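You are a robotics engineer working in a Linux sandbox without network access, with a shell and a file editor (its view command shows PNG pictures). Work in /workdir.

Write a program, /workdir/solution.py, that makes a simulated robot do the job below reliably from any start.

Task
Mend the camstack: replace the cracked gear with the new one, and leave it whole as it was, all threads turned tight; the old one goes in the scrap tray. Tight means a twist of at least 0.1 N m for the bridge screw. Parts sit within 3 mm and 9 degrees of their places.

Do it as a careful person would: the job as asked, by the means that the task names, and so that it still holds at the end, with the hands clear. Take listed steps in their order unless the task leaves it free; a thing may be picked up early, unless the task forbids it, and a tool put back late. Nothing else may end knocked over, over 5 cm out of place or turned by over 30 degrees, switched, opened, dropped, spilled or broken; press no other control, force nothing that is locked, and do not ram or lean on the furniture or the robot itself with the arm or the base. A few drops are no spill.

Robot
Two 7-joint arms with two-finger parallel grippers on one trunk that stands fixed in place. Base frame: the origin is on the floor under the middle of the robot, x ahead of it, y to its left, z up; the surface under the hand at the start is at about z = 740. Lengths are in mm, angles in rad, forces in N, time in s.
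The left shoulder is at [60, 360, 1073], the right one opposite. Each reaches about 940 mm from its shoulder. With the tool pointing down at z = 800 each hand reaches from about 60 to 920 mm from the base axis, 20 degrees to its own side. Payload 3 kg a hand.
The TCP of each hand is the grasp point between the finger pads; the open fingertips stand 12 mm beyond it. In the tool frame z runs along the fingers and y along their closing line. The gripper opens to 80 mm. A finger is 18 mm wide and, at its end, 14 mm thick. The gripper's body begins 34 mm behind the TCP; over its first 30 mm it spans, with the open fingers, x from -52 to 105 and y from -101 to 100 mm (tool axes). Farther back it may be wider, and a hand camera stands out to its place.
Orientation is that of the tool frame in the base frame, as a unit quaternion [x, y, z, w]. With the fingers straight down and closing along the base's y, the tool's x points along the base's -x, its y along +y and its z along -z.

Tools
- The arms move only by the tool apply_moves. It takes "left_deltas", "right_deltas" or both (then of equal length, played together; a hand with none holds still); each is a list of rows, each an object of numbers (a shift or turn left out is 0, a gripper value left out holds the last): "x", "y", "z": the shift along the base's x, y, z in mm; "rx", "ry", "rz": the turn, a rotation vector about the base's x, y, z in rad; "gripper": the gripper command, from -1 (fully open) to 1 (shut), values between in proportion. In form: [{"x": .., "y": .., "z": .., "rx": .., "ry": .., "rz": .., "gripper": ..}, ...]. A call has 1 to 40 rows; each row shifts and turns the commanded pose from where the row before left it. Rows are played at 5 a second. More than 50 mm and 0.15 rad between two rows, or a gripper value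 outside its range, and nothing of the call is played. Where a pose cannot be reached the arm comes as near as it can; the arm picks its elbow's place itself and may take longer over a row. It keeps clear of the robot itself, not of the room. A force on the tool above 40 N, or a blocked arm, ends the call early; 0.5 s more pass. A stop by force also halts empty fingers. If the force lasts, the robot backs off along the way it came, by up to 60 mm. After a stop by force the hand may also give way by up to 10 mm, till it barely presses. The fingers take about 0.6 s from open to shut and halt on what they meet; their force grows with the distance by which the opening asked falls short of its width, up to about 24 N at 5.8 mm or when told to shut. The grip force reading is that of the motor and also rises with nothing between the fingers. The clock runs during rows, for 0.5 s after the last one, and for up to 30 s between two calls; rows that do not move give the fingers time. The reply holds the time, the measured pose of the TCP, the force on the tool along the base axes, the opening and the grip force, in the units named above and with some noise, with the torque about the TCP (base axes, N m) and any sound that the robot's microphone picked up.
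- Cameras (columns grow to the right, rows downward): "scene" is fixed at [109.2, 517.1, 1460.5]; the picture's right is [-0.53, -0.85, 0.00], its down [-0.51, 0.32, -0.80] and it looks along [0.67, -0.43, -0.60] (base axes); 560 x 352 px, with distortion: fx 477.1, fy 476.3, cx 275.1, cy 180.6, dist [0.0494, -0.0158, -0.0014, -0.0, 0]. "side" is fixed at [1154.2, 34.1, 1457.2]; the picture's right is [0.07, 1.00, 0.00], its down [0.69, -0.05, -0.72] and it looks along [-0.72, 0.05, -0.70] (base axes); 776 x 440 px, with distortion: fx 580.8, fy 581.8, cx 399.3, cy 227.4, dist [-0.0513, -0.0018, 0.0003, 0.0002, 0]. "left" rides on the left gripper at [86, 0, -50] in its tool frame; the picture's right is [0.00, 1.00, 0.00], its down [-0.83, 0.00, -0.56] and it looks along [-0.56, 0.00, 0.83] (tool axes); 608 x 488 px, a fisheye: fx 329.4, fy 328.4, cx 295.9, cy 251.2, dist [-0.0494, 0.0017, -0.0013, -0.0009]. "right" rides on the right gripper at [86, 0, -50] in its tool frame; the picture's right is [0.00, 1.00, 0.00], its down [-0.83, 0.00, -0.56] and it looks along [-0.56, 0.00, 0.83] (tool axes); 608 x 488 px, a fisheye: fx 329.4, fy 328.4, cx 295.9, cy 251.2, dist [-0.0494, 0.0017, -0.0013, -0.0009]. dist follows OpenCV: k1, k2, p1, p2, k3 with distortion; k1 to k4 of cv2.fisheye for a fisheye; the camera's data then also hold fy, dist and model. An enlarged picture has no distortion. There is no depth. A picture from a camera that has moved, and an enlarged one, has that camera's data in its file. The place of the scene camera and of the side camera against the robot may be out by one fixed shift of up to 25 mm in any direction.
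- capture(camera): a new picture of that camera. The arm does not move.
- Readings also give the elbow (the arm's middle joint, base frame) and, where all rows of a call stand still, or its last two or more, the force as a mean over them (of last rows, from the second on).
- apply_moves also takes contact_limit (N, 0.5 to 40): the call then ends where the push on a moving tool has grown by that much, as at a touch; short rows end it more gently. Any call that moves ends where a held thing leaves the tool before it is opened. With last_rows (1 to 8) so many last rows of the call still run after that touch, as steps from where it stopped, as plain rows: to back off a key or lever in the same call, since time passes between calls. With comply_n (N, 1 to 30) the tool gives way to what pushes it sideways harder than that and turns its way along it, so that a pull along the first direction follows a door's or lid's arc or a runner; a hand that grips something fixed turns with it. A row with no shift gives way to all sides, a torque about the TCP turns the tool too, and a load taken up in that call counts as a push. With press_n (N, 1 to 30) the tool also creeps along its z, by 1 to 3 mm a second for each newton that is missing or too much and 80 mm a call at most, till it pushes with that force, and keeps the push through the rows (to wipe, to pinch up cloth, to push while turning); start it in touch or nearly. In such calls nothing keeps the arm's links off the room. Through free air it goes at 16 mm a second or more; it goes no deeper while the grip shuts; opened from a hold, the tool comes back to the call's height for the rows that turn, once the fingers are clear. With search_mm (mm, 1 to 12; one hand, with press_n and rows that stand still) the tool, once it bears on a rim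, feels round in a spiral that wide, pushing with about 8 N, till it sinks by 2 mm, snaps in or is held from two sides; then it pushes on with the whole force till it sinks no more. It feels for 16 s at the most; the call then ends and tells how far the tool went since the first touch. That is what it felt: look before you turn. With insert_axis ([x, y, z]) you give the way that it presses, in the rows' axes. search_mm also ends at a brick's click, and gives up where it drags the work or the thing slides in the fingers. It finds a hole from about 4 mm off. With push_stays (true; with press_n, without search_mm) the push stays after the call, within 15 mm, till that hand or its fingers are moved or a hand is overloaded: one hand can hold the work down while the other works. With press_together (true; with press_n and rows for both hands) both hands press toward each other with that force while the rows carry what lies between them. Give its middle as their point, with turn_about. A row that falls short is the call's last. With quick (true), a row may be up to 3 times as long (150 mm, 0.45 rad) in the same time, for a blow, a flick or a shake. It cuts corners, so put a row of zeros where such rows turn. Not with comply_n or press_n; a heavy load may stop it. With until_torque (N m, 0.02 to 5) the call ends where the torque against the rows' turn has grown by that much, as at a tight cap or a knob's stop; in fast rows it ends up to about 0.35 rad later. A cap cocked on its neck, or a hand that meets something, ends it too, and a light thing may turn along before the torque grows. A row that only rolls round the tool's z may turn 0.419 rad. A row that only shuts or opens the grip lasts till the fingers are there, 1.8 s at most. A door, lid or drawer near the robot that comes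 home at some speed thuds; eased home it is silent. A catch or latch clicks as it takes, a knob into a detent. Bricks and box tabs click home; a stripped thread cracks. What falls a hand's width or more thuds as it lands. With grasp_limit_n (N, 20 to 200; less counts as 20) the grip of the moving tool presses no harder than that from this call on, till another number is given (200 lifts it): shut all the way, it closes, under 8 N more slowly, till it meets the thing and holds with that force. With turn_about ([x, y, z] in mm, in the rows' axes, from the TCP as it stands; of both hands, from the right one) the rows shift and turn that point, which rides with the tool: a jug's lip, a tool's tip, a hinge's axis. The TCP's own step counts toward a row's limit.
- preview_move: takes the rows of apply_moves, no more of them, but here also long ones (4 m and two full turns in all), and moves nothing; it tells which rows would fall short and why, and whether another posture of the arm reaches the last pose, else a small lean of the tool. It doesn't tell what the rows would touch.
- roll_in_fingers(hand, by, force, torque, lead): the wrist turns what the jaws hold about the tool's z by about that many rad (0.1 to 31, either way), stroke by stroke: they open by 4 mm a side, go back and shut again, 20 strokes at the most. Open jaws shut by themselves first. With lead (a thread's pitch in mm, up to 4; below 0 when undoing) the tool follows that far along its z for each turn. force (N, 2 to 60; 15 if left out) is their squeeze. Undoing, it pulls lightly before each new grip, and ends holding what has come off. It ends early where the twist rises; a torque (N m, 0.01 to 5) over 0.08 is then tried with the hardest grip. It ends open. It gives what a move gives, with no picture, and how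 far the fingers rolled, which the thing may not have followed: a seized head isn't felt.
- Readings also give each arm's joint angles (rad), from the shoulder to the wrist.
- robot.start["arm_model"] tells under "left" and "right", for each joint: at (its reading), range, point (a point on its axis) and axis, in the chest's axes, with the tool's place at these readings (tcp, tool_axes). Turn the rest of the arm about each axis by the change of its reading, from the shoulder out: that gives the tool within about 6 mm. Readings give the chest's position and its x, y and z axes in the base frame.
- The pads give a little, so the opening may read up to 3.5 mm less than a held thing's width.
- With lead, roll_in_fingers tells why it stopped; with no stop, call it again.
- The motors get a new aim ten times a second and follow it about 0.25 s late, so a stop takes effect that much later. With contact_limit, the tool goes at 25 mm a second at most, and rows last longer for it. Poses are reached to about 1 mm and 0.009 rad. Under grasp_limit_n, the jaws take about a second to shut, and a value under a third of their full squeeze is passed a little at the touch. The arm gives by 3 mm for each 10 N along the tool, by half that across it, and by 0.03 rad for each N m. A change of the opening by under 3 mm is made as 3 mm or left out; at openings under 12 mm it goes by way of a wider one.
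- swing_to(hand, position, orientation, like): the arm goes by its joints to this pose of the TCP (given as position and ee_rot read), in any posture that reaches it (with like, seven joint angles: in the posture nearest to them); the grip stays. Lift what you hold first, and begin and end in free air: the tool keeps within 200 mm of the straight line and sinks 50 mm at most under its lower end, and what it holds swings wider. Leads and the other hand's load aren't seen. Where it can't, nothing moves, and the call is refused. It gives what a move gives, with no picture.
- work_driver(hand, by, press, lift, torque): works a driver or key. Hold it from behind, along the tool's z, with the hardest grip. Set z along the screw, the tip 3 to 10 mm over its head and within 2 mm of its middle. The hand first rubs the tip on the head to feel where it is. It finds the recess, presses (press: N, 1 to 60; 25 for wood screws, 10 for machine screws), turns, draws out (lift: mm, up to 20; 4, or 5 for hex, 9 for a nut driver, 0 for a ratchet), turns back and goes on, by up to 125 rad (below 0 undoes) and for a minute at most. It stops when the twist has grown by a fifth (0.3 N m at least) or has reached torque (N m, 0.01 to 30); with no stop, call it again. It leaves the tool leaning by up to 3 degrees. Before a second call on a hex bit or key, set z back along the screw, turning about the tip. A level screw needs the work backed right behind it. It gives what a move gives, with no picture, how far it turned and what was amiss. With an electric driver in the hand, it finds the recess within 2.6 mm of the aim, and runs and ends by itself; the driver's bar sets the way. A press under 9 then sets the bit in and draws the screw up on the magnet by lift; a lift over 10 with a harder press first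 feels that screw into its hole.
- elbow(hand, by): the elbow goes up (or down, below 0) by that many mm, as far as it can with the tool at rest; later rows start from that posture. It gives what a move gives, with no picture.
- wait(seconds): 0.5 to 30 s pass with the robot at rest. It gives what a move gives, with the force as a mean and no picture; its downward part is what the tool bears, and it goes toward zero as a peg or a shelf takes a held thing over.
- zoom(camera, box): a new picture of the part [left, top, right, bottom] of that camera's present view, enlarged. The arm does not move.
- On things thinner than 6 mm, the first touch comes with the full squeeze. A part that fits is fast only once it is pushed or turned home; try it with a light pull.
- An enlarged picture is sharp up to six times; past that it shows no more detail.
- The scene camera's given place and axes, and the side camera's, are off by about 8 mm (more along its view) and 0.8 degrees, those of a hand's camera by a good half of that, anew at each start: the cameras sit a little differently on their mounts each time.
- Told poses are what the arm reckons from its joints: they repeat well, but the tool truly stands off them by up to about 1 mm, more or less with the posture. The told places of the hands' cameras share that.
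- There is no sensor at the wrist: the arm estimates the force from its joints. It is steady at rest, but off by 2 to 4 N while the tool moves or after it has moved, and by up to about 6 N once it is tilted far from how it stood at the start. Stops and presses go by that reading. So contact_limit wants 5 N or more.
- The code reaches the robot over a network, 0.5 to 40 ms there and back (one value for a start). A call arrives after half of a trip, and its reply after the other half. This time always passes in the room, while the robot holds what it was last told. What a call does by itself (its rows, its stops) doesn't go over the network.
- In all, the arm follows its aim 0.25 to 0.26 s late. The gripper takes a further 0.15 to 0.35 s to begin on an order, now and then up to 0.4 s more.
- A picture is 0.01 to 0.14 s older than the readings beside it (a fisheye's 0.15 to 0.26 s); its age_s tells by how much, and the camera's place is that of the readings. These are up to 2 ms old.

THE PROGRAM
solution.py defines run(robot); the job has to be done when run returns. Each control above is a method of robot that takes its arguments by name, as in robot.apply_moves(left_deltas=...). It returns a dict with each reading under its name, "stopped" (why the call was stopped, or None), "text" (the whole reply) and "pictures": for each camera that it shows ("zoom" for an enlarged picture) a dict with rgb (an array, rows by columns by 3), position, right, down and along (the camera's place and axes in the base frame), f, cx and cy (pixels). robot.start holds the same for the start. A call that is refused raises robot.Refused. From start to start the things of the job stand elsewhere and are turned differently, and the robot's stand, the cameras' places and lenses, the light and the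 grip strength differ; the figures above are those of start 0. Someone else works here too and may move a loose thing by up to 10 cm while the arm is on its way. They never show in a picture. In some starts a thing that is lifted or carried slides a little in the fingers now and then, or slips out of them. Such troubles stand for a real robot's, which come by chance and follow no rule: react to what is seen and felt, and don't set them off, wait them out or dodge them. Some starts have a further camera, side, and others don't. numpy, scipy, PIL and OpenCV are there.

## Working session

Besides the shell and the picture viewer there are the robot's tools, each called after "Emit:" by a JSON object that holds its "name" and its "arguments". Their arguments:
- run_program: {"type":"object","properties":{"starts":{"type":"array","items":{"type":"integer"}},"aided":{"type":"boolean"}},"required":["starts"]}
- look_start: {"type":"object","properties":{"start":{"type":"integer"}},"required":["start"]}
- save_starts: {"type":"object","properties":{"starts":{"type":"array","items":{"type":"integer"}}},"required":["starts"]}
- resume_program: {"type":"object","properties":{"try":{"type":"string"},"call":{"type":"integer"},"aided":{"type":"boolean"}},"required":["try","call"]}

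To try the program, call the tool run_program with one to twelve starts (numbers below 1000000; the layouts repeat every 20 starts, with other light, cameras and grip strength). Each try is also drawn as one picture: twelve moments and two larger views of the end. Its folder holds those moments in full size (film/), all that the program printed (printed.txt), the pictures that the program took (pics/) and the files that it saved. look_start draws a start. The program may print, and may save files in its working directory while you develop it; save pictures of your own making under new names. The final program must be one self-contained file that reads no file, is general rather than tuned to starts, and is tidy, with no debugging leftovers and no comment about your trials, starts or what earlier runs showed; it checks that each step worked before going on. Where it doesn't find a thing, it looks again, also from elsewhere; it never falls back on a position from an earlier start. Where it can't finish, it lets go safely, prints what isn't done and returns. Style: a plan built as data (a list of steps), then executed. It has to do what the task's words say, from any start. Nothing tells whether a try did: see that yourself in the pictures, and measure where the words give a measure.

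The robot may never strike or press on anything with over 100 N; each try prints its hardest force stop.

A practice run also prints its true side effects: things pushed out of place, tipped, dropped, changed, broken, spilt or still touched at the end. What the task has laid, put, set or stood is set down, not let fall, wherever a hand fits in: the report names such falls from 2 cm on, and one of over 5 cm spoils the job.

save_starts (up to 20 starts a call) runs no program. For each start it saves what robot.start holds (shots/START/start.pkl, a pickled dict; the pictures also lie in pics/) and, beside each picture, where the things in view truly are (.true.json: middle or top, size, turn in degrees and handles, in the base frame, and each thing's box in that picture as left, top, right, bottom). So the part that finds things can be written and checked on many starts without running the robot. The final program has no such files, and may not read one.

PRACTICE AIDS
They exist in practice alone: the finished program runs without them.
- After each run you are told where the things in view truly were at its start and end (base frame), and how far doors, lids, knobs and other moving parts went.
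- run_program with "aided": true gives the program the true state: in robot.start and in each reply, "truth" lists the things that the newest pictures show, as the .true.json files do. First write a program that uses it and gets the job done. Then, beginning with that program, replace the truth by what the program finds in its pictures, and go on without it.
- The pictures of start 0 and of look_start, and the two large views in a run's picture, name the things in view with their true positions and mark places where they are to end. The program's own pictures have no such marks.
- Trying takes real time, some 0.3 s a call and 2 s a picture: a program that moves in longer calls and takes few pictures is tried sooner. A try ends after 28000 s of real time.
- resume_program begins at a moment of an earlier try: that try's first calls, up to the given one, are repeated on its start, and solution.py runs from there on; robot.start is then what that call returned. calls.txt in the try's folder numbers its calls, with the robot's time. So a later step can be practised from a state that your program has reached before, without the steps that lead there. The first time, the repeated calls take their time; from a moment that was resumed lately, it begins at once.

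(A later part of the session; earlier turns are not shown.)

Emit:
{"name": "run_program", "arguments": {"starts": [72,73,74,75,76,77,78,79,80,81,82,83]}}

```text
start 72: the program ran to its end; ended at 1538 s after 546 calls; force stops 0; side effects: none; picture: runs/037_start72/film.png
truly, at the start (base frame, mm): new gear middle [537.0, 26.0, 747.0], turned -105.0 degrees; red zigzag cam middle [730.0, 50.0, 783.0], turned -90.0 degrees; yellow scallop cam middle [730.0, 50.0, 794.0], turned -90.0 degrees; green blind hem cam middle [730.0, 50.0, 805.0], turned -90.0 degrees; blue wave cam middle [730.0, 50.0, 816.0], turned -90.0 degrees; bearing bridge middle [730.0, 50.0, 827.0], turned -90.0 degrees; bridge screw middle [730.0, 102.0, 826.0], turned -90.0 degrees; bridge screw middle [730.0, -2.0, 826.0], turned -90.0 degrees; cracked gear middle [730.0, 50.0, 771.0], turned -90.0 degrees; scrap top [634.0, -139.0, 744.0], turned -171.0 degrees; scrap tray middle [634.0, -139.0, 754.0], turned -171.0 degrees; cross screwdriver middle [749.0, -214.0, 755.0], turned 95.0 degrees; screw block middle [720.0, 370.0, 745.0], turned 0.0 degrees
truly, at the end (base frame, mm): new gear middle [730.0, 50.0, 771.0], turned -90.0 degrees; red zigzag cam middle [730.0, 50.0, 784.0], turned -90.0 degrees; yellow scallop cam middle [730.0, 50.0, 795.0], turned -90.0 degrees; green blind hem cam middle [730.0, 51.0, 806.0], turned -90.0 degrees; blue wave cam middle [730.0, 51.0, 817.0], turned -90.0 degrees; bearing bridge middle [729.0, 50.0, 827.0], turned -89.0 degrees; bridge screw middle [730.0, 102.0, 826.0], turned -137.0 degrees; bridge screw middle [730.0, -2.0, 826.0], turned -120.0 degrees; cracked gear middle [636.0, -135.0, 751.0], turned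 -126.0 degrees; scrap top [634.0, -139.0, 744.0], turned -171.0 degrees; screw block middle [722.0, 370.0, 745.0], turned 0.0 degrees; scrap tray middle [634.0, -139.0, 754.0], turned -171.0 degrees; cross screwdriver middle [747.0, -214.0, 755.0], turned 94.0 degrees
The camstack is mended.

start 73: the program ran to its end; ended at 1564 s after 573 calls; force stops 1, the hardest at 40 N; side effects: none; picture: runs/037_start73/film.png
truly, at the start (base frame, mm): new gear middle [835.0, 86.0, 747.0], turned -17.0 degrees; red zigzag cam middle [730.0, 50.0, 783.0], turned -90.0 degrees; yellow scallop cam middle [730.0, 50.0, 794.0], turned -90.0 degrees; green blind hem cam middle [730.0, 50.0, 805.0], turned -90.0 degrees; blue wave cam middle [730.0, 50.0, 816.0], turned -90.0 degrees; bearing bridge middle [730.0, 50.0, 827.0], turned -90.0 degrees; bridge screw middle [730.0, 102.0, 826.0], turned -90.0 degrees; bridge screw middle [730.0, -2.0, 826.0], turned -90.0 degrees; cracked gear middle [730.0, 50.0, 771.0], turned -90.0 degrees; scrap top [646.0, -129.0, 744.0], turned 148.0 degrees; scrap tray middle [646.0, -129.0, 754.0], turned 148.0 degrees; cross screwdriver middle [791.0, -164.0, 755.0], turned 81.0 degrees
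truly, at the end (base frame, mm): new gear middle [730.0, 50.0, 771.0], turned -179.0 degrees; red zigzag cam middle [730.0, 50.0, 784.0], turned -90.0 degrees; yellow scallop cam middle [730.0, 50.0, 795.0], turned -90.0 degrees; green blind hem cam middle [730.0, 50.0, 806.0], turned -90.0 degrees; blue wave cam middle [730.0, 51.0, 817.0], turned -90.0 degrees; bearing bridge middle [730.0, 50.0, 827.0], turned -90.0 degrees; bridge screw middle [730.0, 102.0, 826.0], turned -108.0 degrees; bridge screw middle [730.0, -2.0, 826.0], turned -172.0 degrees; cracked gear middle [644.0, -131.0, 751.0], turned -92.0 degrees; scrap top [646.0, -129.0, 744.0], turned 148.0 degrees; screw block middle [720.0, 370.0, 745.0], turned 0.0 degrees; scrap tray middle [646.0, -129.0, 754.0], turned 148.0 degrees
The camstack is mended.

start 74: the program ran to its end; ended at 1446 s after 534 calls; force stops 0; side effects: none; picture: runs/037_start74/film.png
truly, at the start (base frame, mm): new gear middle [785.0, 225.0, 747.0], turned 36.0 degrees; red zigzag cam middle [730.0, 100.0, 783.0], turned -90.0 degrees; yellow scallop cam middle [730.0, 100.0, 794.0], turned -90.0 degrees; green blind hem cam middle [730.0, 100.0, 805.0], turned -90.0 degrees; blue wave cam middle [730.0, 100.0, 816.0], turned -90.0 degrees; bearing bridge middle [730.0, 100.0, 827.0], turned -90.0 degrees; bridge screw middle [730.0, 152.0, 826.0], turned -90.0 degrees; bridge screw middle [730.0, 48.0, 826.0], turned -90.0 degrees; cracked gear middle [730.0, 100.0, 771.0], turned -90.0 degrees; scrap top [593.0, -116.0, 744.0], turned -96.0 degrees; scrap tray middle [593.0, -116.0, 754.0], turned -96.0 degrees; screw block middle [720.0, 420.0, 745.0], turned 0.0 degrees; cross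 screwdriver middle [748.0, -217.0, 755.0], turned 87.0 degrees
truly, at the end (base frame, mm): new gear middle [730.0, 100.0, 771.0], turned -90.0 degrees; red zigzag cam middle [730.0, 100.0, 784.0], turned -90.0 degrees; yellow scallop cam middle [730.0, 100.0, 795.0], turned -90.0 degrees; green blind hem cam middle [730.0, 100.0, 806.0], turned -90.0 degrees; blue wave cam middle [730.0, 100.0, 817.0], turned -90.0 degrees; bearing bridge middle [730.0, 100.0, 827.0], turned -89.0 degrees; bridge screw middle [730.0, 152.0, 826.0], turned -135.0 degrees; bridge screw middle [730.0, 48.0, 826.0], turned -144.0 degrees; cracked gear middle [594.0, -111.0, 751.0], turned -65.0 degrees; scrap top [593.0, -116.0, 744.0], turned -96.0 degrees; screw block middle [721.0, 420.0, 745.0], turned 0.0 degrees; scrap tray middle [593.0, -116.0, 754.0], turned -96.0 degrees; cross screwdriver middle [747.0, -216.0, 755.0], turned 86.0 degrees
The camstack is mended.

start 75: the program ran to its end; ended at 1490 s after 562 calls; force stops 0; side effects: none; picture: runs/037_start75/film.png
truly, at the start (base frame, mm): new gear middle [843.0, 66.0, 747.0], turned -180.0 degrees; red zigzag cam middle [730.0, 100.0, 783.0], turned -90.0 degrees; yellow scallop cam middle [730.0, 100.0, 794.0], turned -90.0 degrees; green blind hem cam middle [730.0, 100.0, 805.0], turned -90.0 degrees; blue wave cam middle [730.0, 100.0, 816.0], turned -90.0 degrees; bearing bridge middle [730.0, 100.0, 827.0], turned -90.0 degrees; bridge screw middle [730.0, 152.0, 826.0], turned -90.0 degrees; bridge screw middle [730.0, 48.0, 826.0], turned -90.0 degrees; cracked gear middle [730.0, 100.0, 771.0], turned -90.0 degrees; scrap top [598.0, 2.0, 744.0], turned 130.0 degrees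; scrap tray middle [598.0, 2.0, 754.0], turned 130.0 degrees; cross screwdriver middle [760.0, -105.0, 755.0], turned 90.0 degrees; screw block middle [720.0, 420.0, 745.0], turned 0.0 degrees
truly, at the end (base frame, mm): new gear middle [730.0, 100.0, 771.0], turned -179.0 degrees; red zigzag cam middle [730.0, 100.0, 784.0], turned -90.0 degrees; yellow scallop cam middle [730.0, 100.0, 795.0], turned -90.0 degrees; green blind hem cam middle [730.0, 100.0, 806.0], turned -90.0 degrees; blue wave cam middle [730.0, 100.0, 817.0], turned -90.0 degrees; bearing bridge middle [730.0, 100.0, 827.0], turned -90.0 degrees; bridge screw middle [730.0, 152.0, 826.0], turned -161.0 degrees; bridge screw middle [730.0, 48.0, 826.0], turned -164.0 degrees; cracked gear middle [601.0, 6.0, 751.0], turned -80.0 degrees; scrap top [598.0, 2.0, 744.0], turned 130.0 degrees; screw block middle [721.0, 420.0, 745.0], turned 0.0 degrees
The camstack is mended.

start 76: the program ran to its end; ended at 1547 s after 583 calls; force stops 0; side effects: none; picture: runs/037_start76/film.png
truly, at the start (base frame, mm): new gear middle [799.0, 9.0, 747.0], turned 137.0 degrees; red zigzag cam middle [680.0, 100.0, 783.0], turned -90.0 degrees; yellow scallop cam middle [680.0, 100.0, 794.0], turned -90.0 degrees; green blind hem cam middle [680.0, 100.0, 805.0], turned -90.0 degrees; blue wave cam middle [680.0, 100.0, 816.0], turned -90.0 degrees; bearing bridge middle [680.0, 100.0, 827.0], turned -90.0 degrees; bridge screw middle [680.0, 152.0, 826.0], turned -90.0 degrees; bridge screw middle [680.0, 48.0, 826.0], turned -90.0 degrees; cracked gear middle [680.0, 100.0, 771.0], turned -90.0 degrees; scrap top [686.0, -144.0, 744.0], turned -109.0 degrees; screw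 block middle [670.0, 420.0, 745.0], turned 0.0 degrees; scrap tray middle [686.0, -144.0, 754.0], turned -109.0 degrees
truly, at the end (base frame, mm): new gear middle [680.0, 100.0, 771.0], turned 90.0 degrees; red zigzag cam middle [680.0, 100.0, 784.0], turned -90.0 degrees; yellow scallop cam middle [680.0, 100.0, 795.0], turned -91.0 degrees; green blind hem cam middle [680.0, 100.0, 806.0], turned -90.0 degrees; blue wave cam middle [680.0, 100.0, 817.0], turned -90.0 degrees; bearing bridge middle [680.0, 100.0, 827.0], turned -90.0 degrees; bridge screw middle [680.0, 152.0, 826.0], turned -105.0 degrees; bridge screw middle [680.0, 48.0, 826.0], turned -77.0 degrees; cracked gear middle [689.0, -140.0, 751.0], turned -153.0 degrees; scrap top [686.0, -144.0, 744.0], turned -109.0 degrees; screw block middle [672.0, 420.0, 745.0], turned 0.0 degrees
The camstack is mended.

start 77: the program ran to its end; ended at 1517 s after 537 calls; force stops 0; side effects: none; picture: runs/037_start77/film.png
truly, at the start (base frame, mm): new gear middle [596.0, 0.0, 747.0], turned 115.0 degrees; red zigzag cam middle [680.0, 100.0, 783.0], turned -90.0 degrees; yellow scallop cam middle [680.0, 100.0, 794.0], turned -90.0 degrees; green blind hem cam middle [680.0, 100.0, 805.0], turned -90.0 degrees; blue wave cam middle [680.0, 100.0, 816.0], turned -90.0 degrees; bearing bridge middle [680.0, 100.0, 827.0], turned -90.0 degrees; bridge screw middle [680.0, 152.0, 826.0], turned -90.0 degrees; bridge screw middle [680.0, 48.0, 826.0], turned -90.0 degrees; cracked gear middle [680.0, 100.0, 771.0], turned -90.0 degrees; scrap top [621.0, -144.0, 744.0], turned 165.0 degrees; scrap tray middle [621.0, -144.0, 754.0], turned 165.0 degrees; screw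 block middle [670.0, 420.0, 745.0], turned 0.0 degrees; cross screwdriver middle [813.0, -182.0, 755.0], turned 64.0 degrees
truly, at the end (base frame, mm): new gear middle [680.0, 100.0, 771.0], turned 91.0 degrees; red zigzag cam middle [680.0, 101.0, 784.0], turned -90.0 degrees; yellow scallop cam middle [680.0, 101.0, 795.0], turned -90.0 degrees; green blind hem cam middle [680.0, 100.0, 806.0], turned -90.0 degrees; blue wave cam middle [679.0, 100.0, 817.0], turned -90.0 degrees; bearing bridge middle [680.0, 100.0, 827.0], turned -89.0 degrees; bridge screw middle [680.0, 152.0, 826.0], turned 110.0 degrees; bridge screw middle [680.0, 48.0, 826.0], turned -95.0 degrees; cracked gear middle [621.0, -143.0, 751.0], turned -149.0 degrees; scrap top [621.0, -144.0, 744.0], turned 165.0 degrees; screw block middle [671.0, 420.0, 745.0], turned 0.0 degrees; scrap tray middle [621.0, -144.0, 754.0], turned 165.0 degrees
The camstack is mended.

start 78: the program ran to its end; ended at 1462 s after 554 calls; force stops 0; side effects: none; picture: runs/037_start78/film.png
truly, at the start (base frame, mm): new gear middle [790.0, -43.0, 747.0], turned -124.0 degrees; red zigzag cam middle [680.0, 0.0, 783.0], turned -90.0 degrees; yellow scallop cam middle [680.0, 0.0, 794.0], turned -90.0 degrees; green blind hem cam middle [680.0, 0.0, 805.0], turned -90.0 degrees; blue wave cam middle [680.0, 0.0, 816.0], turned -90.0 degrees; bearing bridge middle [680.0, 0.0, 827.0], turned -90.0 degrees; bridge screw middle [680.0, 52.0, 826.0], turned -90.0 degrees; bridge screw middle [680.0, -52.0, 826.0], turned -90.0 degrees; cracked gear middle [680.0, 0.0, 771.0], turned -90.0 degrees; scrap top [571.0, -204.0, 744.0], turned -90.0 degrees; scrap tray middle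 [571.0, -204.0, 754.0], turned -90.0 degrees; cross screwdriver middle [789.0, -210.0, 755.0], turned 86.0 degrees; screw block middle [670.0, 320.0, 745.0], turned 0.0 degrees
truly, at the end (base frame, mm): new gear middle [680.0, 1.0, 771.0], turned -90.0 degrees; red zigzag cam middle [680.0, 1.0, 784.0], turned -89.0 degrees; yellow scallop cam middle [680.0, 0.0, 795.0], turned -90.0 degrees; green blind hem cam middle [680.0, 0.0, 806.0], turned -90.0 degrees; blue wave cam middle [680.0, 1.0, 817.0], turned -90.0 degrees; bearing bridge middle [679.0, 0.0, 827.0], turned -89.0 degrees; bridge screw middle [680.0, 52.0, 826.0], turned -128.0 degrees; bridge screw middle [680.0, -52.0, 826.0], turned -129.0 degrees; cracked gear middle [572.0, -198.0, 751.0], turned -133.0 degrees; scrap top [571.0, -204.0, 744.0], turned -90.0 degrees; screw block middle [671.0, 320.0, 745.0], turned 0.0 degrees; scrap tray middle [571.0, -204.0, 754.0], turned -90.0 degrees
The camstack is mended.

start 79: the program ran to its end; ended at 1515 s after 569 calls; force stops 0; side effects: none; picture: runs/037_start79/film.png
truly, at the start (base frame, mm): new gear middle [741.0, -91.0, 747.0], turned 180.0 degrees; red zigzag cam middle [680.0, 100.0, 783.0], turned -90.0 degrees; yellow scallop cam middle [680.0, 100.0, 794.0], turned -90.0 degrees; green blind hem cam middle [680.0, 100.0, 805.0], turned -90.0 degrees; blue wave cam middle [680.0, 100.0, 816.0], turned -90.0 degrees; bearing bridge middle [680.0, 100.0, 827.0], turned -90.0 degrees; bridge screw middle [680.0, 152.0, 826.0], turned -90.0 degrees; bridge screw middle [680.0, 48.0, 826.0], turned -90.0 degrees; cracked gear middle [680.0, 100.0, 771.0], turned -90.0 degrees; scrap top [528.0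, 14.0, 744.0], turned -128.0 degrees; cross screwdriver middle [711.0, -243.0, 755.0], turned 76.0 degrees; scrap tray middle [528.0, 14.0, 754.0], turned -128.0 degrees; screw block middle [670.0, 420.0, 745.0], turned 0.0 degrees
truly, at the end (base frame, mm): new gear middle [680.0, 100.0, 771.0], turned 179.0 degrees; red zigzag cam middle [680.0, 100.0, 784.0], turned 0.0 degrees; yellow scallop cam middle [680.0, 100.0, 795.0], turned -91.0 degrees; green blind hem cam middle [680.0, 101.0, 806.0], turned -90.0 degrees; blue wave cam middle [680.0, 100.0, 817.0], turned -90.0 degrees; bearing bridge middle [679.0, 101.0, 827.0], turned -89.0 degrees; bridge screw middle [680.0, 152.0, 826.0], turned -134.0 degrees; bridge screw middle [680.0, 48.0, 826.0], turned -114.0 degrees; cracked gear middle [528.0, 16.0, 751.0], turned -21.0 degrees; scrap top [528.0, 14.0, 744.0], turned -128.0 degrees; screw block middle [672.0, 420.0, 745.0], turned 0.0 degrees; cross screwdriver middle [709.0, -242.0, 755.0], turned 76.0 degrees
The camstack is mended.

start 80: the program ran to its end; ended at 1516 s after 556 calls; force stops 0; side effects: none; picture: runs/037_start80/film.png
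truly, at the start (base frame, mm): new gear middle [717.0, -88.0, 747.0], turned 34.0 degrees; red zigzag cam middle [680.0, 100.0, 783.0], turned -90.0 degrees; yellow scallop cam middle [680.0, 100.0, 794.0], turned -90.0 degrees; green blind hem cam middle [680.0, 100.0, 805.0], turned -90.0 degrees; blue wave cam middle [680.0, 100.0, 816.0], turned -90.0 degrees; bearing bridge middle [680.0, 100.0, 827.0], turned -90.0 degrees; bridge screw middle [680.0, 152.0, 826.0], turned -90.0 degrees; bridge screw middle [680.0, 48.0, 826.0], turned -90.0 degrees; cracked gear middle [680.0, 100.0, 771.0], turned -90.0 degrees; scrap top [545.0, -176.0, 744.0], turned -53.0 degrees; scrap tray middle [545.0, -176.0, 754.0], turned -53.0 degrees; cross screwdriver middle [827.0, -139.0, 755.0], turned 104.0 degrees; leaflet middle [847.0, 221.0, 873.0], turned -84.0 degrees; screw block middle [670.0, 420.0, 745.0], turned 0.0 degrees
truly, at the end (base frame, mm): new gear middle [680.0, 100.0, 771.0], turned 0.0 degrees; red zigzag cam middle [680.0, 100.0, 784.0], turned -90.0 degrees; yellow scallop cam middle [680.0, 100.0, 795.0], turned -90.0 degrees; green blind hem cam middle [680.0, 100.0, 806.0], turned -90.0 degrees; blue wave cam middle [680.0, 100.0, 817.0], turned -90.0 degrees; bearing bridge middle [680.0, 100.0, 827.0], turned -89.0 degrees; bridge screw middle [680.0, 152.0, 826.0], turned 95.0 degrees; bridge screw middle [680.0, 48.0, 826.0], turned -120.0 degrees; cracked gear middle [545.0, -174.0, 751.0], turned -98.0 degrees; scrap top [545.0, -176.0, 744.0], turned -53.0 degrees; screw block middle [672.0, 421.0, 745.0], turned 1.0 degrees; scrap tray middle [545.0, -176.0, 754.0], turned -53.0 degrees
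The camstack is mended.

start 81: the program ran to its end; ended at 1572 s after 549 calls; force stops 0; side effects: none; picture: runs/037_start81/film.png
truly, at the start (base frame, mm): new gear middle [620.0, -98.0, 747.0], turned -171.0 degrees; red zigzag cam middle [730.0, 0.0, 783.0], turned -90.0 degrees; yellow scallop cam middle [730.0, 0.0, 794.0], turned -90.0 degrees; green blind hem cam middle [730.0, 0.0, 805.0], turned -90.0 degrees; blue wave cam middle [730.0, 0.0, 816.0], turned -90.0 degrees; bearing bridge middle [730.0, 0.0, 827.0], turned -90.0 degrees; bridge screw middle [730.0, 52.0, 826.0], turned -90.0 degrees; bridge screw middle [730.0, -52.0, 826.0], turned -90.0 degrees; cracked gear middle [730.0, 0.0, 771.0], turned -90.0 degrees; scrap top [681.0, -322.0, 744.0], turned -163.0 degrees; scrap tray middle [681.0, -322.0, 754.0], turned -163.0 degrees; screw block middle [720.0, 320.0, 745.0], turned 0.0 degrees; cross screwdriver middle [822.0, -177.0, 755.0], turned 83.0 degrees
truly, at the end (base frame, mm): new gear middle [730.0, 0.0, 771.0], turned -180.0 degrees; red zigzag cam middle [730.0, 0.0, 784.0], turned -90.0 degrees; yellow scallop cam middle [730.0, 1.0, 795.0], turned -90.0 degrees; green blind hem cam middle [730.0, 1.0, 806.0], turned -90.0 degrees; blue wave cam middle [729.0, 1.0, 817.0], turned -90.0 degrees; bearing bridge middle [729.0, 0.0, 827.0], turned -90.0 degrees; bridge screw middle [730.0, 52.0, 826.0], turned -86.0 degrees; bridge screw middle [730.0, -52.0, 826.0], turned -145.0 degrees; cracked gear middle [681.0, -320.0, 751.0], turned -118.0 degrees; scrap top [681.0, -322.0, 744.0], turned -163.0 degrees; scrap tray middle [681.0, -322.0, 754.0], turned -163.0 degrees; screw block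 middle [722.0, 320.0, 745.0], turned 0.0 degrees
The camstack is mended.

start 82: the program ran to its end; ended at 1504 s after 551 calls; force stops 0; side effects: none; picture: runs/037_start82/film.png
truly, at the start (base frame, mm): new gear middle [631.0, -13.0, 747.0], turned 80.0 degrees; red zigzag cam middle [730.0, 50.0, 783.0], turned -90.0 degrees; yellow scallop cam middle [730.0, 50.0, 794.0], turned -90.0 degrees; green blind hem cam middle [730.0, 50.0, 805.0], turned -90.0 degrees; blue wave cam middle [730.0, 50.0, 816.0], turned -90.0 degrees; bearing bridge middle [730.0, 50.0, 827.0], turned -90.0 degrees; bridge screw middle [730.0, 102.0, 826.0], turned -90.0 degrees; bridge screw middle [730.0, -2.0, 826.0], turned -90.0 degrees; cracked gear middle [730.0, 50.0, 771.0], turned -90.0 degrees; scrap top [626.0, -205.0, 744.0], turned 0.0 degrees; screw block middle [720.0, 370.0, 745.0], turned 0.0 degrees; scrap tray middle [626.0, -205.0, 754.0], turned 0.0 degrees; cross screwdriver middle [794.0, -227.0, 755.0], turned 120.0 degrees; leaflet middle [972.0, 163.0, 873.0], turned -107.0 degrees
truly, at the end (base frame, mm): new gear middle [730.0, 50.0, 771.0], turned -1.0 degrees; red zigzag cam middle [730.0, 50.0, 784.0], turned -93.0 degrees; yellow scallop cam middle [730.0, 50.0, 795.0], turned -90.0 degrees; green blind hem cam middle [730.0, 50.0, 806.0], turned -90.0 degrees; blue wave cam middle [730.0, 50.0, 817.0], turned -90.0 degrees; bearing bridge middle [730.0, 50.0, 827.0], turned -89.0 degrees; bridge screw middle [730.0, 102.0, 826.0], turned -138.0 degrees; bridge screw middle [730.0, -2.0, 826.0], turned -122.0 degrees; cracked gear middle [621.0, -198.0, 751.0], turned -135.0 degrees; scrap top [626.0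, -205.0, 744.0], turned 0.0 degrees; scrap tray middle [626.0, -205.0, 754.0], turned 0.0 degrees; screw block middle [721.0, 370.0, 745.0], turned 0.0 degrees
The camstack is mended.

start 83: the program ran to its end; ended at 1031 s after 474 calls; force stops 0; side effects: cs screw0 is still touched; picture: runs/037_start83/film.png
truly, at the start (base frame, mm): new gear middle [747.0, -124.0, 747.0], turned 112.0 degrees; red zigzag cam middle [680.0, 50.0, 783.0], turned -90.0 degrees; yellow scallop cam middle [680.0, 50.0, 794.0], turned -90.0 degrees; green blind hem cam middle [680.0, 50.0, 805.0], turned -90.0 degrees; blue wave cam middle [680.0, 50.0, 816.0], turned -90.0 degrees; bearing bridge middle [680.0, 50.0, 827.0], turned -90.0 degrees; bridge screw middle [680.0, 102.0, 826.0], turned -90.0 degrees; bridge screw middle [680.0, -2.0, 826.0], turned -90.0 degrees; cracked gear middle [680.0, 50.0, 771.0], turned -90.0 degrees; scrap top [554.0, -123.0, 744.0], turned 49.0 degrees; scrap tray middle [554.0, -123.0, 754.0], turned 49.0 degrees; cross screwdriver middle [718.0, -297.0, 755.0], turned 65.0 degrees; screw block middle [670.0, 370.0, 745.0], turned 0.0 degrees; leaflet middle [908.0, 162.0, 873.0], turned -86.0 degrees
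truly, at the end (base frame, mm): new gear middle [680.0, 50.0, 771.0], turned 90.0 degrees; red zigzag cam middle [680.0, 50.0, 784.0], turned -90.0 degrees; yellow scallop cam middle [680.0, 50.0, 795.0], turned -90.0 degrees; green blind hem cam middle [680.0, 50.0, 806.0], turned -90.0 degrees; blue wave cam middle [680.0, 50.0, 817.0], turned -90.0 degrees; bearing bridge middle [680.0, 50.0, 827.0], turned -88.0 degrees; bridge screw middle [479.0, 399.0, 1050.0], turned 67.0 degrees; bridge screw middle [651.0, 370.0, 751.0], turned 87.0 degrees; cracked gear middle [541.0, 19.0, 747.0], turned -90.0 degrees; scrap top [554.0, -123.0, 744.0], turned 49.0 degrees; cross screwdriver middle [620.0, -278.0, 755.0], turned 65.0 degrees; screw block middle [672.0, 370.0, 745.0], turned 0.0 degrees; scrap tray middle [554.0, -123.0, 754.0], turned 49.0 degrees
Not done: put in the left screw; run in the left screw; put in the right screw; run in the
```

```bash
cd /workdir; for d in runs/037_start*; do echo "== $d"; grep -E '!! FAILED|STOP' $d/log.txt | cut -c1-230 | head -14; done
```

```text
== runs/037_start72
== runs/037_start73
!! FAILED put in the right screw : the right screw does not go into the bridge t 1106.3
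== runs/037_start74
== runs/037_start75
!! FAILED put in the right screw : the right screw does not go into the bridge t 1078.8
== runs/037_start76
== runs/037_start77
== runs/037_start78
== runs/037_start79
!! FAILED put on the red cam : the fingers did not get hold of the red cam t 781.1
== runs/037_start80
== runs/037_start81
      #165 l mv (560.4 259.9 869.1 y-90.0 l0.1) err [ 0.6 -1.  -0. ] 0.0 w 0.0 F [1.3, 0.1, -0.6] q [-0.1  0.2  0.3  2.4 -0.1  0.6 -1.3] STOP stopped in row 8 (left hand): the held thing left the tool; the commanded pose is now th
!! FAILED take off the bridge : the bridge has left the fingers t 584.1
!! FAILED put the cracked gear in the scrap tray : the cracked gear does not lie in the tray t 1549.6
== runs/037_start82
      #216 l mv (480.0 160.8 767.3 y-90.3 l0.1) err [ 0.6 -0.5  8.5] 0.2 w 15.4 F [1.6, -1.5, 3.0] q [ 0.1  0.4  0.3  2.5 -0.4  0.3 -0.8] STOP stopped in row 5 (left hand): the held thing left the tool; the commanded pose is now t
!! FAILED take off the yellow cam : the yellow cam has left the fingers t 636.0
== runs/037_start83
!! FAILED put on the green cam : the fingers did not get hold of the green cam t 826.0
!! FAILED put in the left screw : the left screw does not go into the bridge t 942.5
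!! FAILED put in the left screw : the tip of the left screw could not be made out t 945.2
!! FAILED put in the left screw : the tip of the left screw could not be made out t 948.3
!! FAILED put in the left screw : the tip of the left screw could not be made out t 951.6
!! FAILED put in the left screw : the tip of the left screw could not be made out t 954.8
!! FAILED put in the left screw : the tip of the left screw could not be made out t 957.9
!! FAILED put in the left screw : the tip of the left screw could not be made out t 961.1
!! FAILED put in the left screw : the tip of the left screw could not be made out t 964.2
!! FAILED put in the left screw : the tip of the left screw could not be made out t 967.4
!! FAILED put in the left screw : the tip of the left screw could not be made out t 970.8
!! FAILED lay down what the hands hold : the tip of the left screw could not be made out t 978.2
!! FAILED lay down what the hands hold : the tip of the left screw could not be made out t 982.7
!! FAILED lay down what the hands hold : the tip of the left screw could not be made out t 987.0
```

```bash
cd /workdir && grep -v ' mv ' runs/037_start83/log.txt | grep -A110 'step 20' | cut -c1-220
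```

```text
== step 20 put on the bridge t 896.9 call 372
   pick left bridge (560.9 260.6 753.6 y-89.4 l0.0)
    v084 l inspect bridge 0.89 OK (560.3 260.9 739.4 y0.5) moved [-0.6  0.2  0. ] [ 0.   0.  -0.1] 
   picked w 21.6
    v086 l inspect bridge 0.83 OK (679.8 50.0 840.3 y0.1) moved [0.2 0.4 0.4] [-0.1 -0.4  0. ]  in tool [ 0.6 -0.1 13. ]
    v087 l inspect bridge 0.88 OK (680.3 50.1 822.4 y0.4) moved [0.5 0.2 0. ] [0.  0.  0.2] 
== step 21 put in the left screw t 915.1 call 387
   pick left left screw (690.8 370.2 765.4 y-45.1 l0.0)
    v088 l inspect left screw 1.31 OK (691.7 370.0 741.9 y-51.7) moved [ 0.9 -0.2  0. ] [ 0.   0.  -6.6] 
   picked w 9.5
    v089 l inspect held screw 0.84 OK (679.9 67.8 850.8 y109.7) moved [-0.3 -0.5  0. ] [-0.9  3.6 -0. ]  in tool [ 0.2 -0.8 23.1]
    feel -0.5
    v090 l inspect held screw 0.77 OK g1/2(0.52) (679.8 68.9 838.2 y109.8) moved [-0.2  0.6 -0. ] [-1.   3.6  0.1]  in tool [ 0.8 -0.8 22.6]
    v091 l inspect bridge 0.79 OK (680.4 50.2 822.4 y0.2) moved [0.1 0.1 0. ] [ 0.   0.  -0.1] 
!! FAILED put in the left screw : the left screw does not go into the bridge t 942.5
    v092 l inspect held screw 0.38 NO g3/11(0.23) (681.9 60.4 850.1 y109.7) moved [ 0.8 -7.9  0.1] [-1.1  5.9 -0. ]  in tool [-7.  -2.7 22.5]
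!! FAILED put in the left screw : the tip of the left screw could not be made out t 945.2
    v093 l inspect held screw 0.38 NO g7/11(0.26) (681.4 60.8 850.6 y110.0) moved [ 0.9 -8.6  0.6] [-4.8 10.   0.1]  in tool [-7.7 -2.8 22. ]
!! FAILED put in the left screw : the tip of the left screw could not be made out t 948.3
    v094 l inspect held screw 0.34 NO g3/11(0.23) (680.9 59.7 850.2 y109.7) moved [ 0.8 -7.9  0.1] [-1.1  6.  -0. ]  in tool [-6.9 -2.7 22.5]
!! FAILED put in the left screw : the tip of the left screw could not be made out t 951.6
    v095 l inspect held screw 0.36 NO g7/11(0.21) (681.2 60.1 851.8 y110.1) moved [ 0.9 -8.5  0.7] [-4.6 10.2  0. ]  in tool [-7.6 -2.9 22. ]
!! FAILED put in the left screw : the tip of the left screw could not be made out t 954.8
    v096 l inspect held screw 0.34 NO g3/11(0.24) (681.3 60.3 850.0 y109.9) moved [ 0.9 -8.   0.1] [-1.5  5.9  0. ]  in tool [-7.1 -2.7 22.5]
!! FAILED put in the left screw : the tip of the left screw could not be made out t 957.9
    v097 l inspect held screw 0.35 NO g7/11(0.28) (680.9 59.6 851.6 y110.1) moved [ 0.9 -8.7  0.7] [-4.7 10.2  0. ]  in tool [-7.7 -2.9 22. ]
!! FAILED put in the left screw : the tip of the left screw could not be made out t 961.1
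    v098 l inspect held screw 0.36 NO g7/11(0.23) (680.7 59.5 850.3 y109.6) moved [ 0.9 -8.7  0.6] [-4.7  9.8  0.2]  in tool [-7.7 -2.8 22. ]
!! FAILED put in the left screw : the tip of the left screw could not be made out t 964.2
    v099 l inspect held screw 0.39 NO g7/11(0.25) (681.7 60.1 851.3 y110.1) moved [ 1.  -8.6  0.6] [-4.7 10.1  0.1]  in tool [-7.6 -2.8 22. ]
!! FAILED put in the left screw : the tip of the left screw could not be made out t 967.4
    v100 l inspect held screw 0.40 NO g3/11(0.29) (681.7 60.6 850.4 y109.8) moved [ 0.8 -7.9  0.2] [-0.6  6.3 -0.1]  in tool [-6.9 -2.7 22.5]
!! FAILED put in the left screw : the tip of the left screw could not be made out t 970.8
== step -1 lay down what the hands hold t 970.8 call 426
  > set_aside left
    v101 l inspect screw block 0.83 OK (671.3 369.7 739.4 y0.2) moved [ 0.1 -0.1  0. ] [0.  0.  0.2] 
    v102 l inspect held screw 0.42 NO g7/11(0.29) (680.5 364.4 770.8 y135.6) moved [ 2.2 -5.5  0.7] [-7.3 10.4 -0.2]  in tool [-4.6 -3.2 22. ]
!! FAILED lay down what the hands hold : the tip of the left screw could not be made out t 978.2
  > set_aside left
    v103 l inspect screw block 0.69 OK (672.6 369.4 739.4 y0.3) moved [ 1.3 -0.3  0. ] [0.  0.  0.1] 
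    v104 l inspect held screw 0.44 NO g4/11(0.25) (681.4 364.5 769.9 y136.0) moved [ 2.4 -5.   0. ] [ 4.6 -4.7 -0. ]  in tool [-4.4 -2.7 22.6]
!! FAILED lay down what the hands hold : the tip of the left screw could not be made out t 982.7
  > set_aside left
    v105 l inspect screw block 0.82 OK (671.6 370.3 739.4 y-0.2) moved [-1.   0.9  0. ] [ 0.   0.  -0.4] 
    v106 l inspect held screw 0.42 NO g7/11(0.30) (680.6 364.7 770.7 y135.6) moved [ 2.2 -5.5  0.7] [-7.1 10.4 -0.2]  in tool [-4.6 -3.2 22. ]
!! FAILED lay down what the hands hold : the tip of the left screw could not be made out t 987.0
  > set_aside left
    v107 l inspect screw block 0.79 OK (671.6 370.1 739.4 y0.1) moved [ 0.1 -0.2  0. ] [0.  0.  0.3] 
    v108 l inspect held screw 0.40 NO g8/11(0.33) (681.2 364.7 770.1 y135.6) moved [ 2.4 -4.8  0.2] [ 5.6 -8.8 -0.3]  in tool [-4.3 -2.6 22.4]
!! FAILED lay down what the hands hold : the tip of the left screw could not be made out t 991.4
  > set_aside left
    v109 l inspect screw block 0.70 OK (672.3 368.9 739.4 y0.1) moved [ 0.7 -1.2  0. ] [0. 0. 0.] 
    v110 l inspect held screw 0.43 NO g8/11(0.21) (681.1 364.1 769.5 y135.1) moved [ 2.4 -4.9  0.2] [ 5.4 -9.  -0.3]  in tool [-4.3 -2.6 22.4]
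!! FAILED lay down what the hands hold : the tip of the left screw could not be made out t 995.9
  > set_aside left
    v111 l inspect screw block 0.81 OK (671.7 369.3 739.4 y0.3) moved [-0.6  0.4  0. ] [0.  0.  0.1] 
    v112 l inspect held screw 0.40 NO g7/11(0.33) (678.2 366.1 770.8 y136.1) moved [-0.4 -3.5  0.5] [-7.7  6.4  0.1]  in tool [-1.3 -3.6 22.1]
!! FAILED lay down what the hands hold : the tip of the left screw could not be made out t 1000.4
  > set_aside left
    v113 l inspect screw block 0.77 OK (672.0 369.4 739.4 y0.1) moved [0.3 0.1 0. ] [ 0.   0.  -0.2] 
    v114 l inspect held screw 0.38 NO g8/11(0.28) (681.1 365.2 770.6 y136.0) moved [ 2.3 -4.7  0.2] [ 7.  -6.5 -0. ]  in tool [-4.2 -2.6 22.4]
!! FAILED lay down what the hands hold : the tip of the left screw could not be made out t 1004.5
  > set_aside left
    v115 l inspect screw block 0.81 OK (671.6 369.8 739.4 y0.2) moved [-0.4  0.3  0. ] [0. 0. 0.] 
    v116 l inspect held screw 0.42 NO g6/11(0.31) (680.8 364.1 769.7 y136.0) moved [ 2.4 -5.4  0.1] [-8.2 -4.4 -0.2]  in tool [-4.7 -3.  22.5]
!! FAILED lay down what the hands hold : the tip of the left screw could not be made out t 1008.7
  > set_aside left
    v117 l inspect screw block 0.79 OK (671.9 369.8 739.4 y0.1) moved [0.3 0.1 0. ] [ 0.  0. -0.] 
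    v118 l inspect held screw 0.34 NO g8/11(0.25) (681.4 366.0 769.9 y136.2) moved [ 2.3 -4.4  0.3] [ 8.4 -6.6  0.1]  in tool [-3.9 -2.3 22.4]
!! FAILED lay down what the hands hold : the tip of the left screw could not be made out t 1013.0
  > set_aside left
    v119 l inspect screw block 0.82 OK (671.8 369.4 739.4 y0.3) moved [-0.1 -0.5  0. ] [0.  0.  0.2] 
    v120 l inspect held screw 0.45 OK g7/11(0.27) (680.3 363.7 770.7 y135.3) moved [ 2.2 -5.4  0.6] [-6.9 10.1 -0.2]  in tool [-4.6 -3.1 22. ]
    feel -3.6
    v121 l inspect held screw 0.39 NO g7/11(0.24) (675.9 373.5 759.1 y135.4) moved [-3.   3.6  1.1] [-6.5  9.8 -0.2]  in tool [ 0.1 -2.6 17.3]
!! FAILED lay down what the hands hold : the tip of the left screw could not be made out t 1024.9
== step 30 move the hands clear t 1024.9 call 472
```

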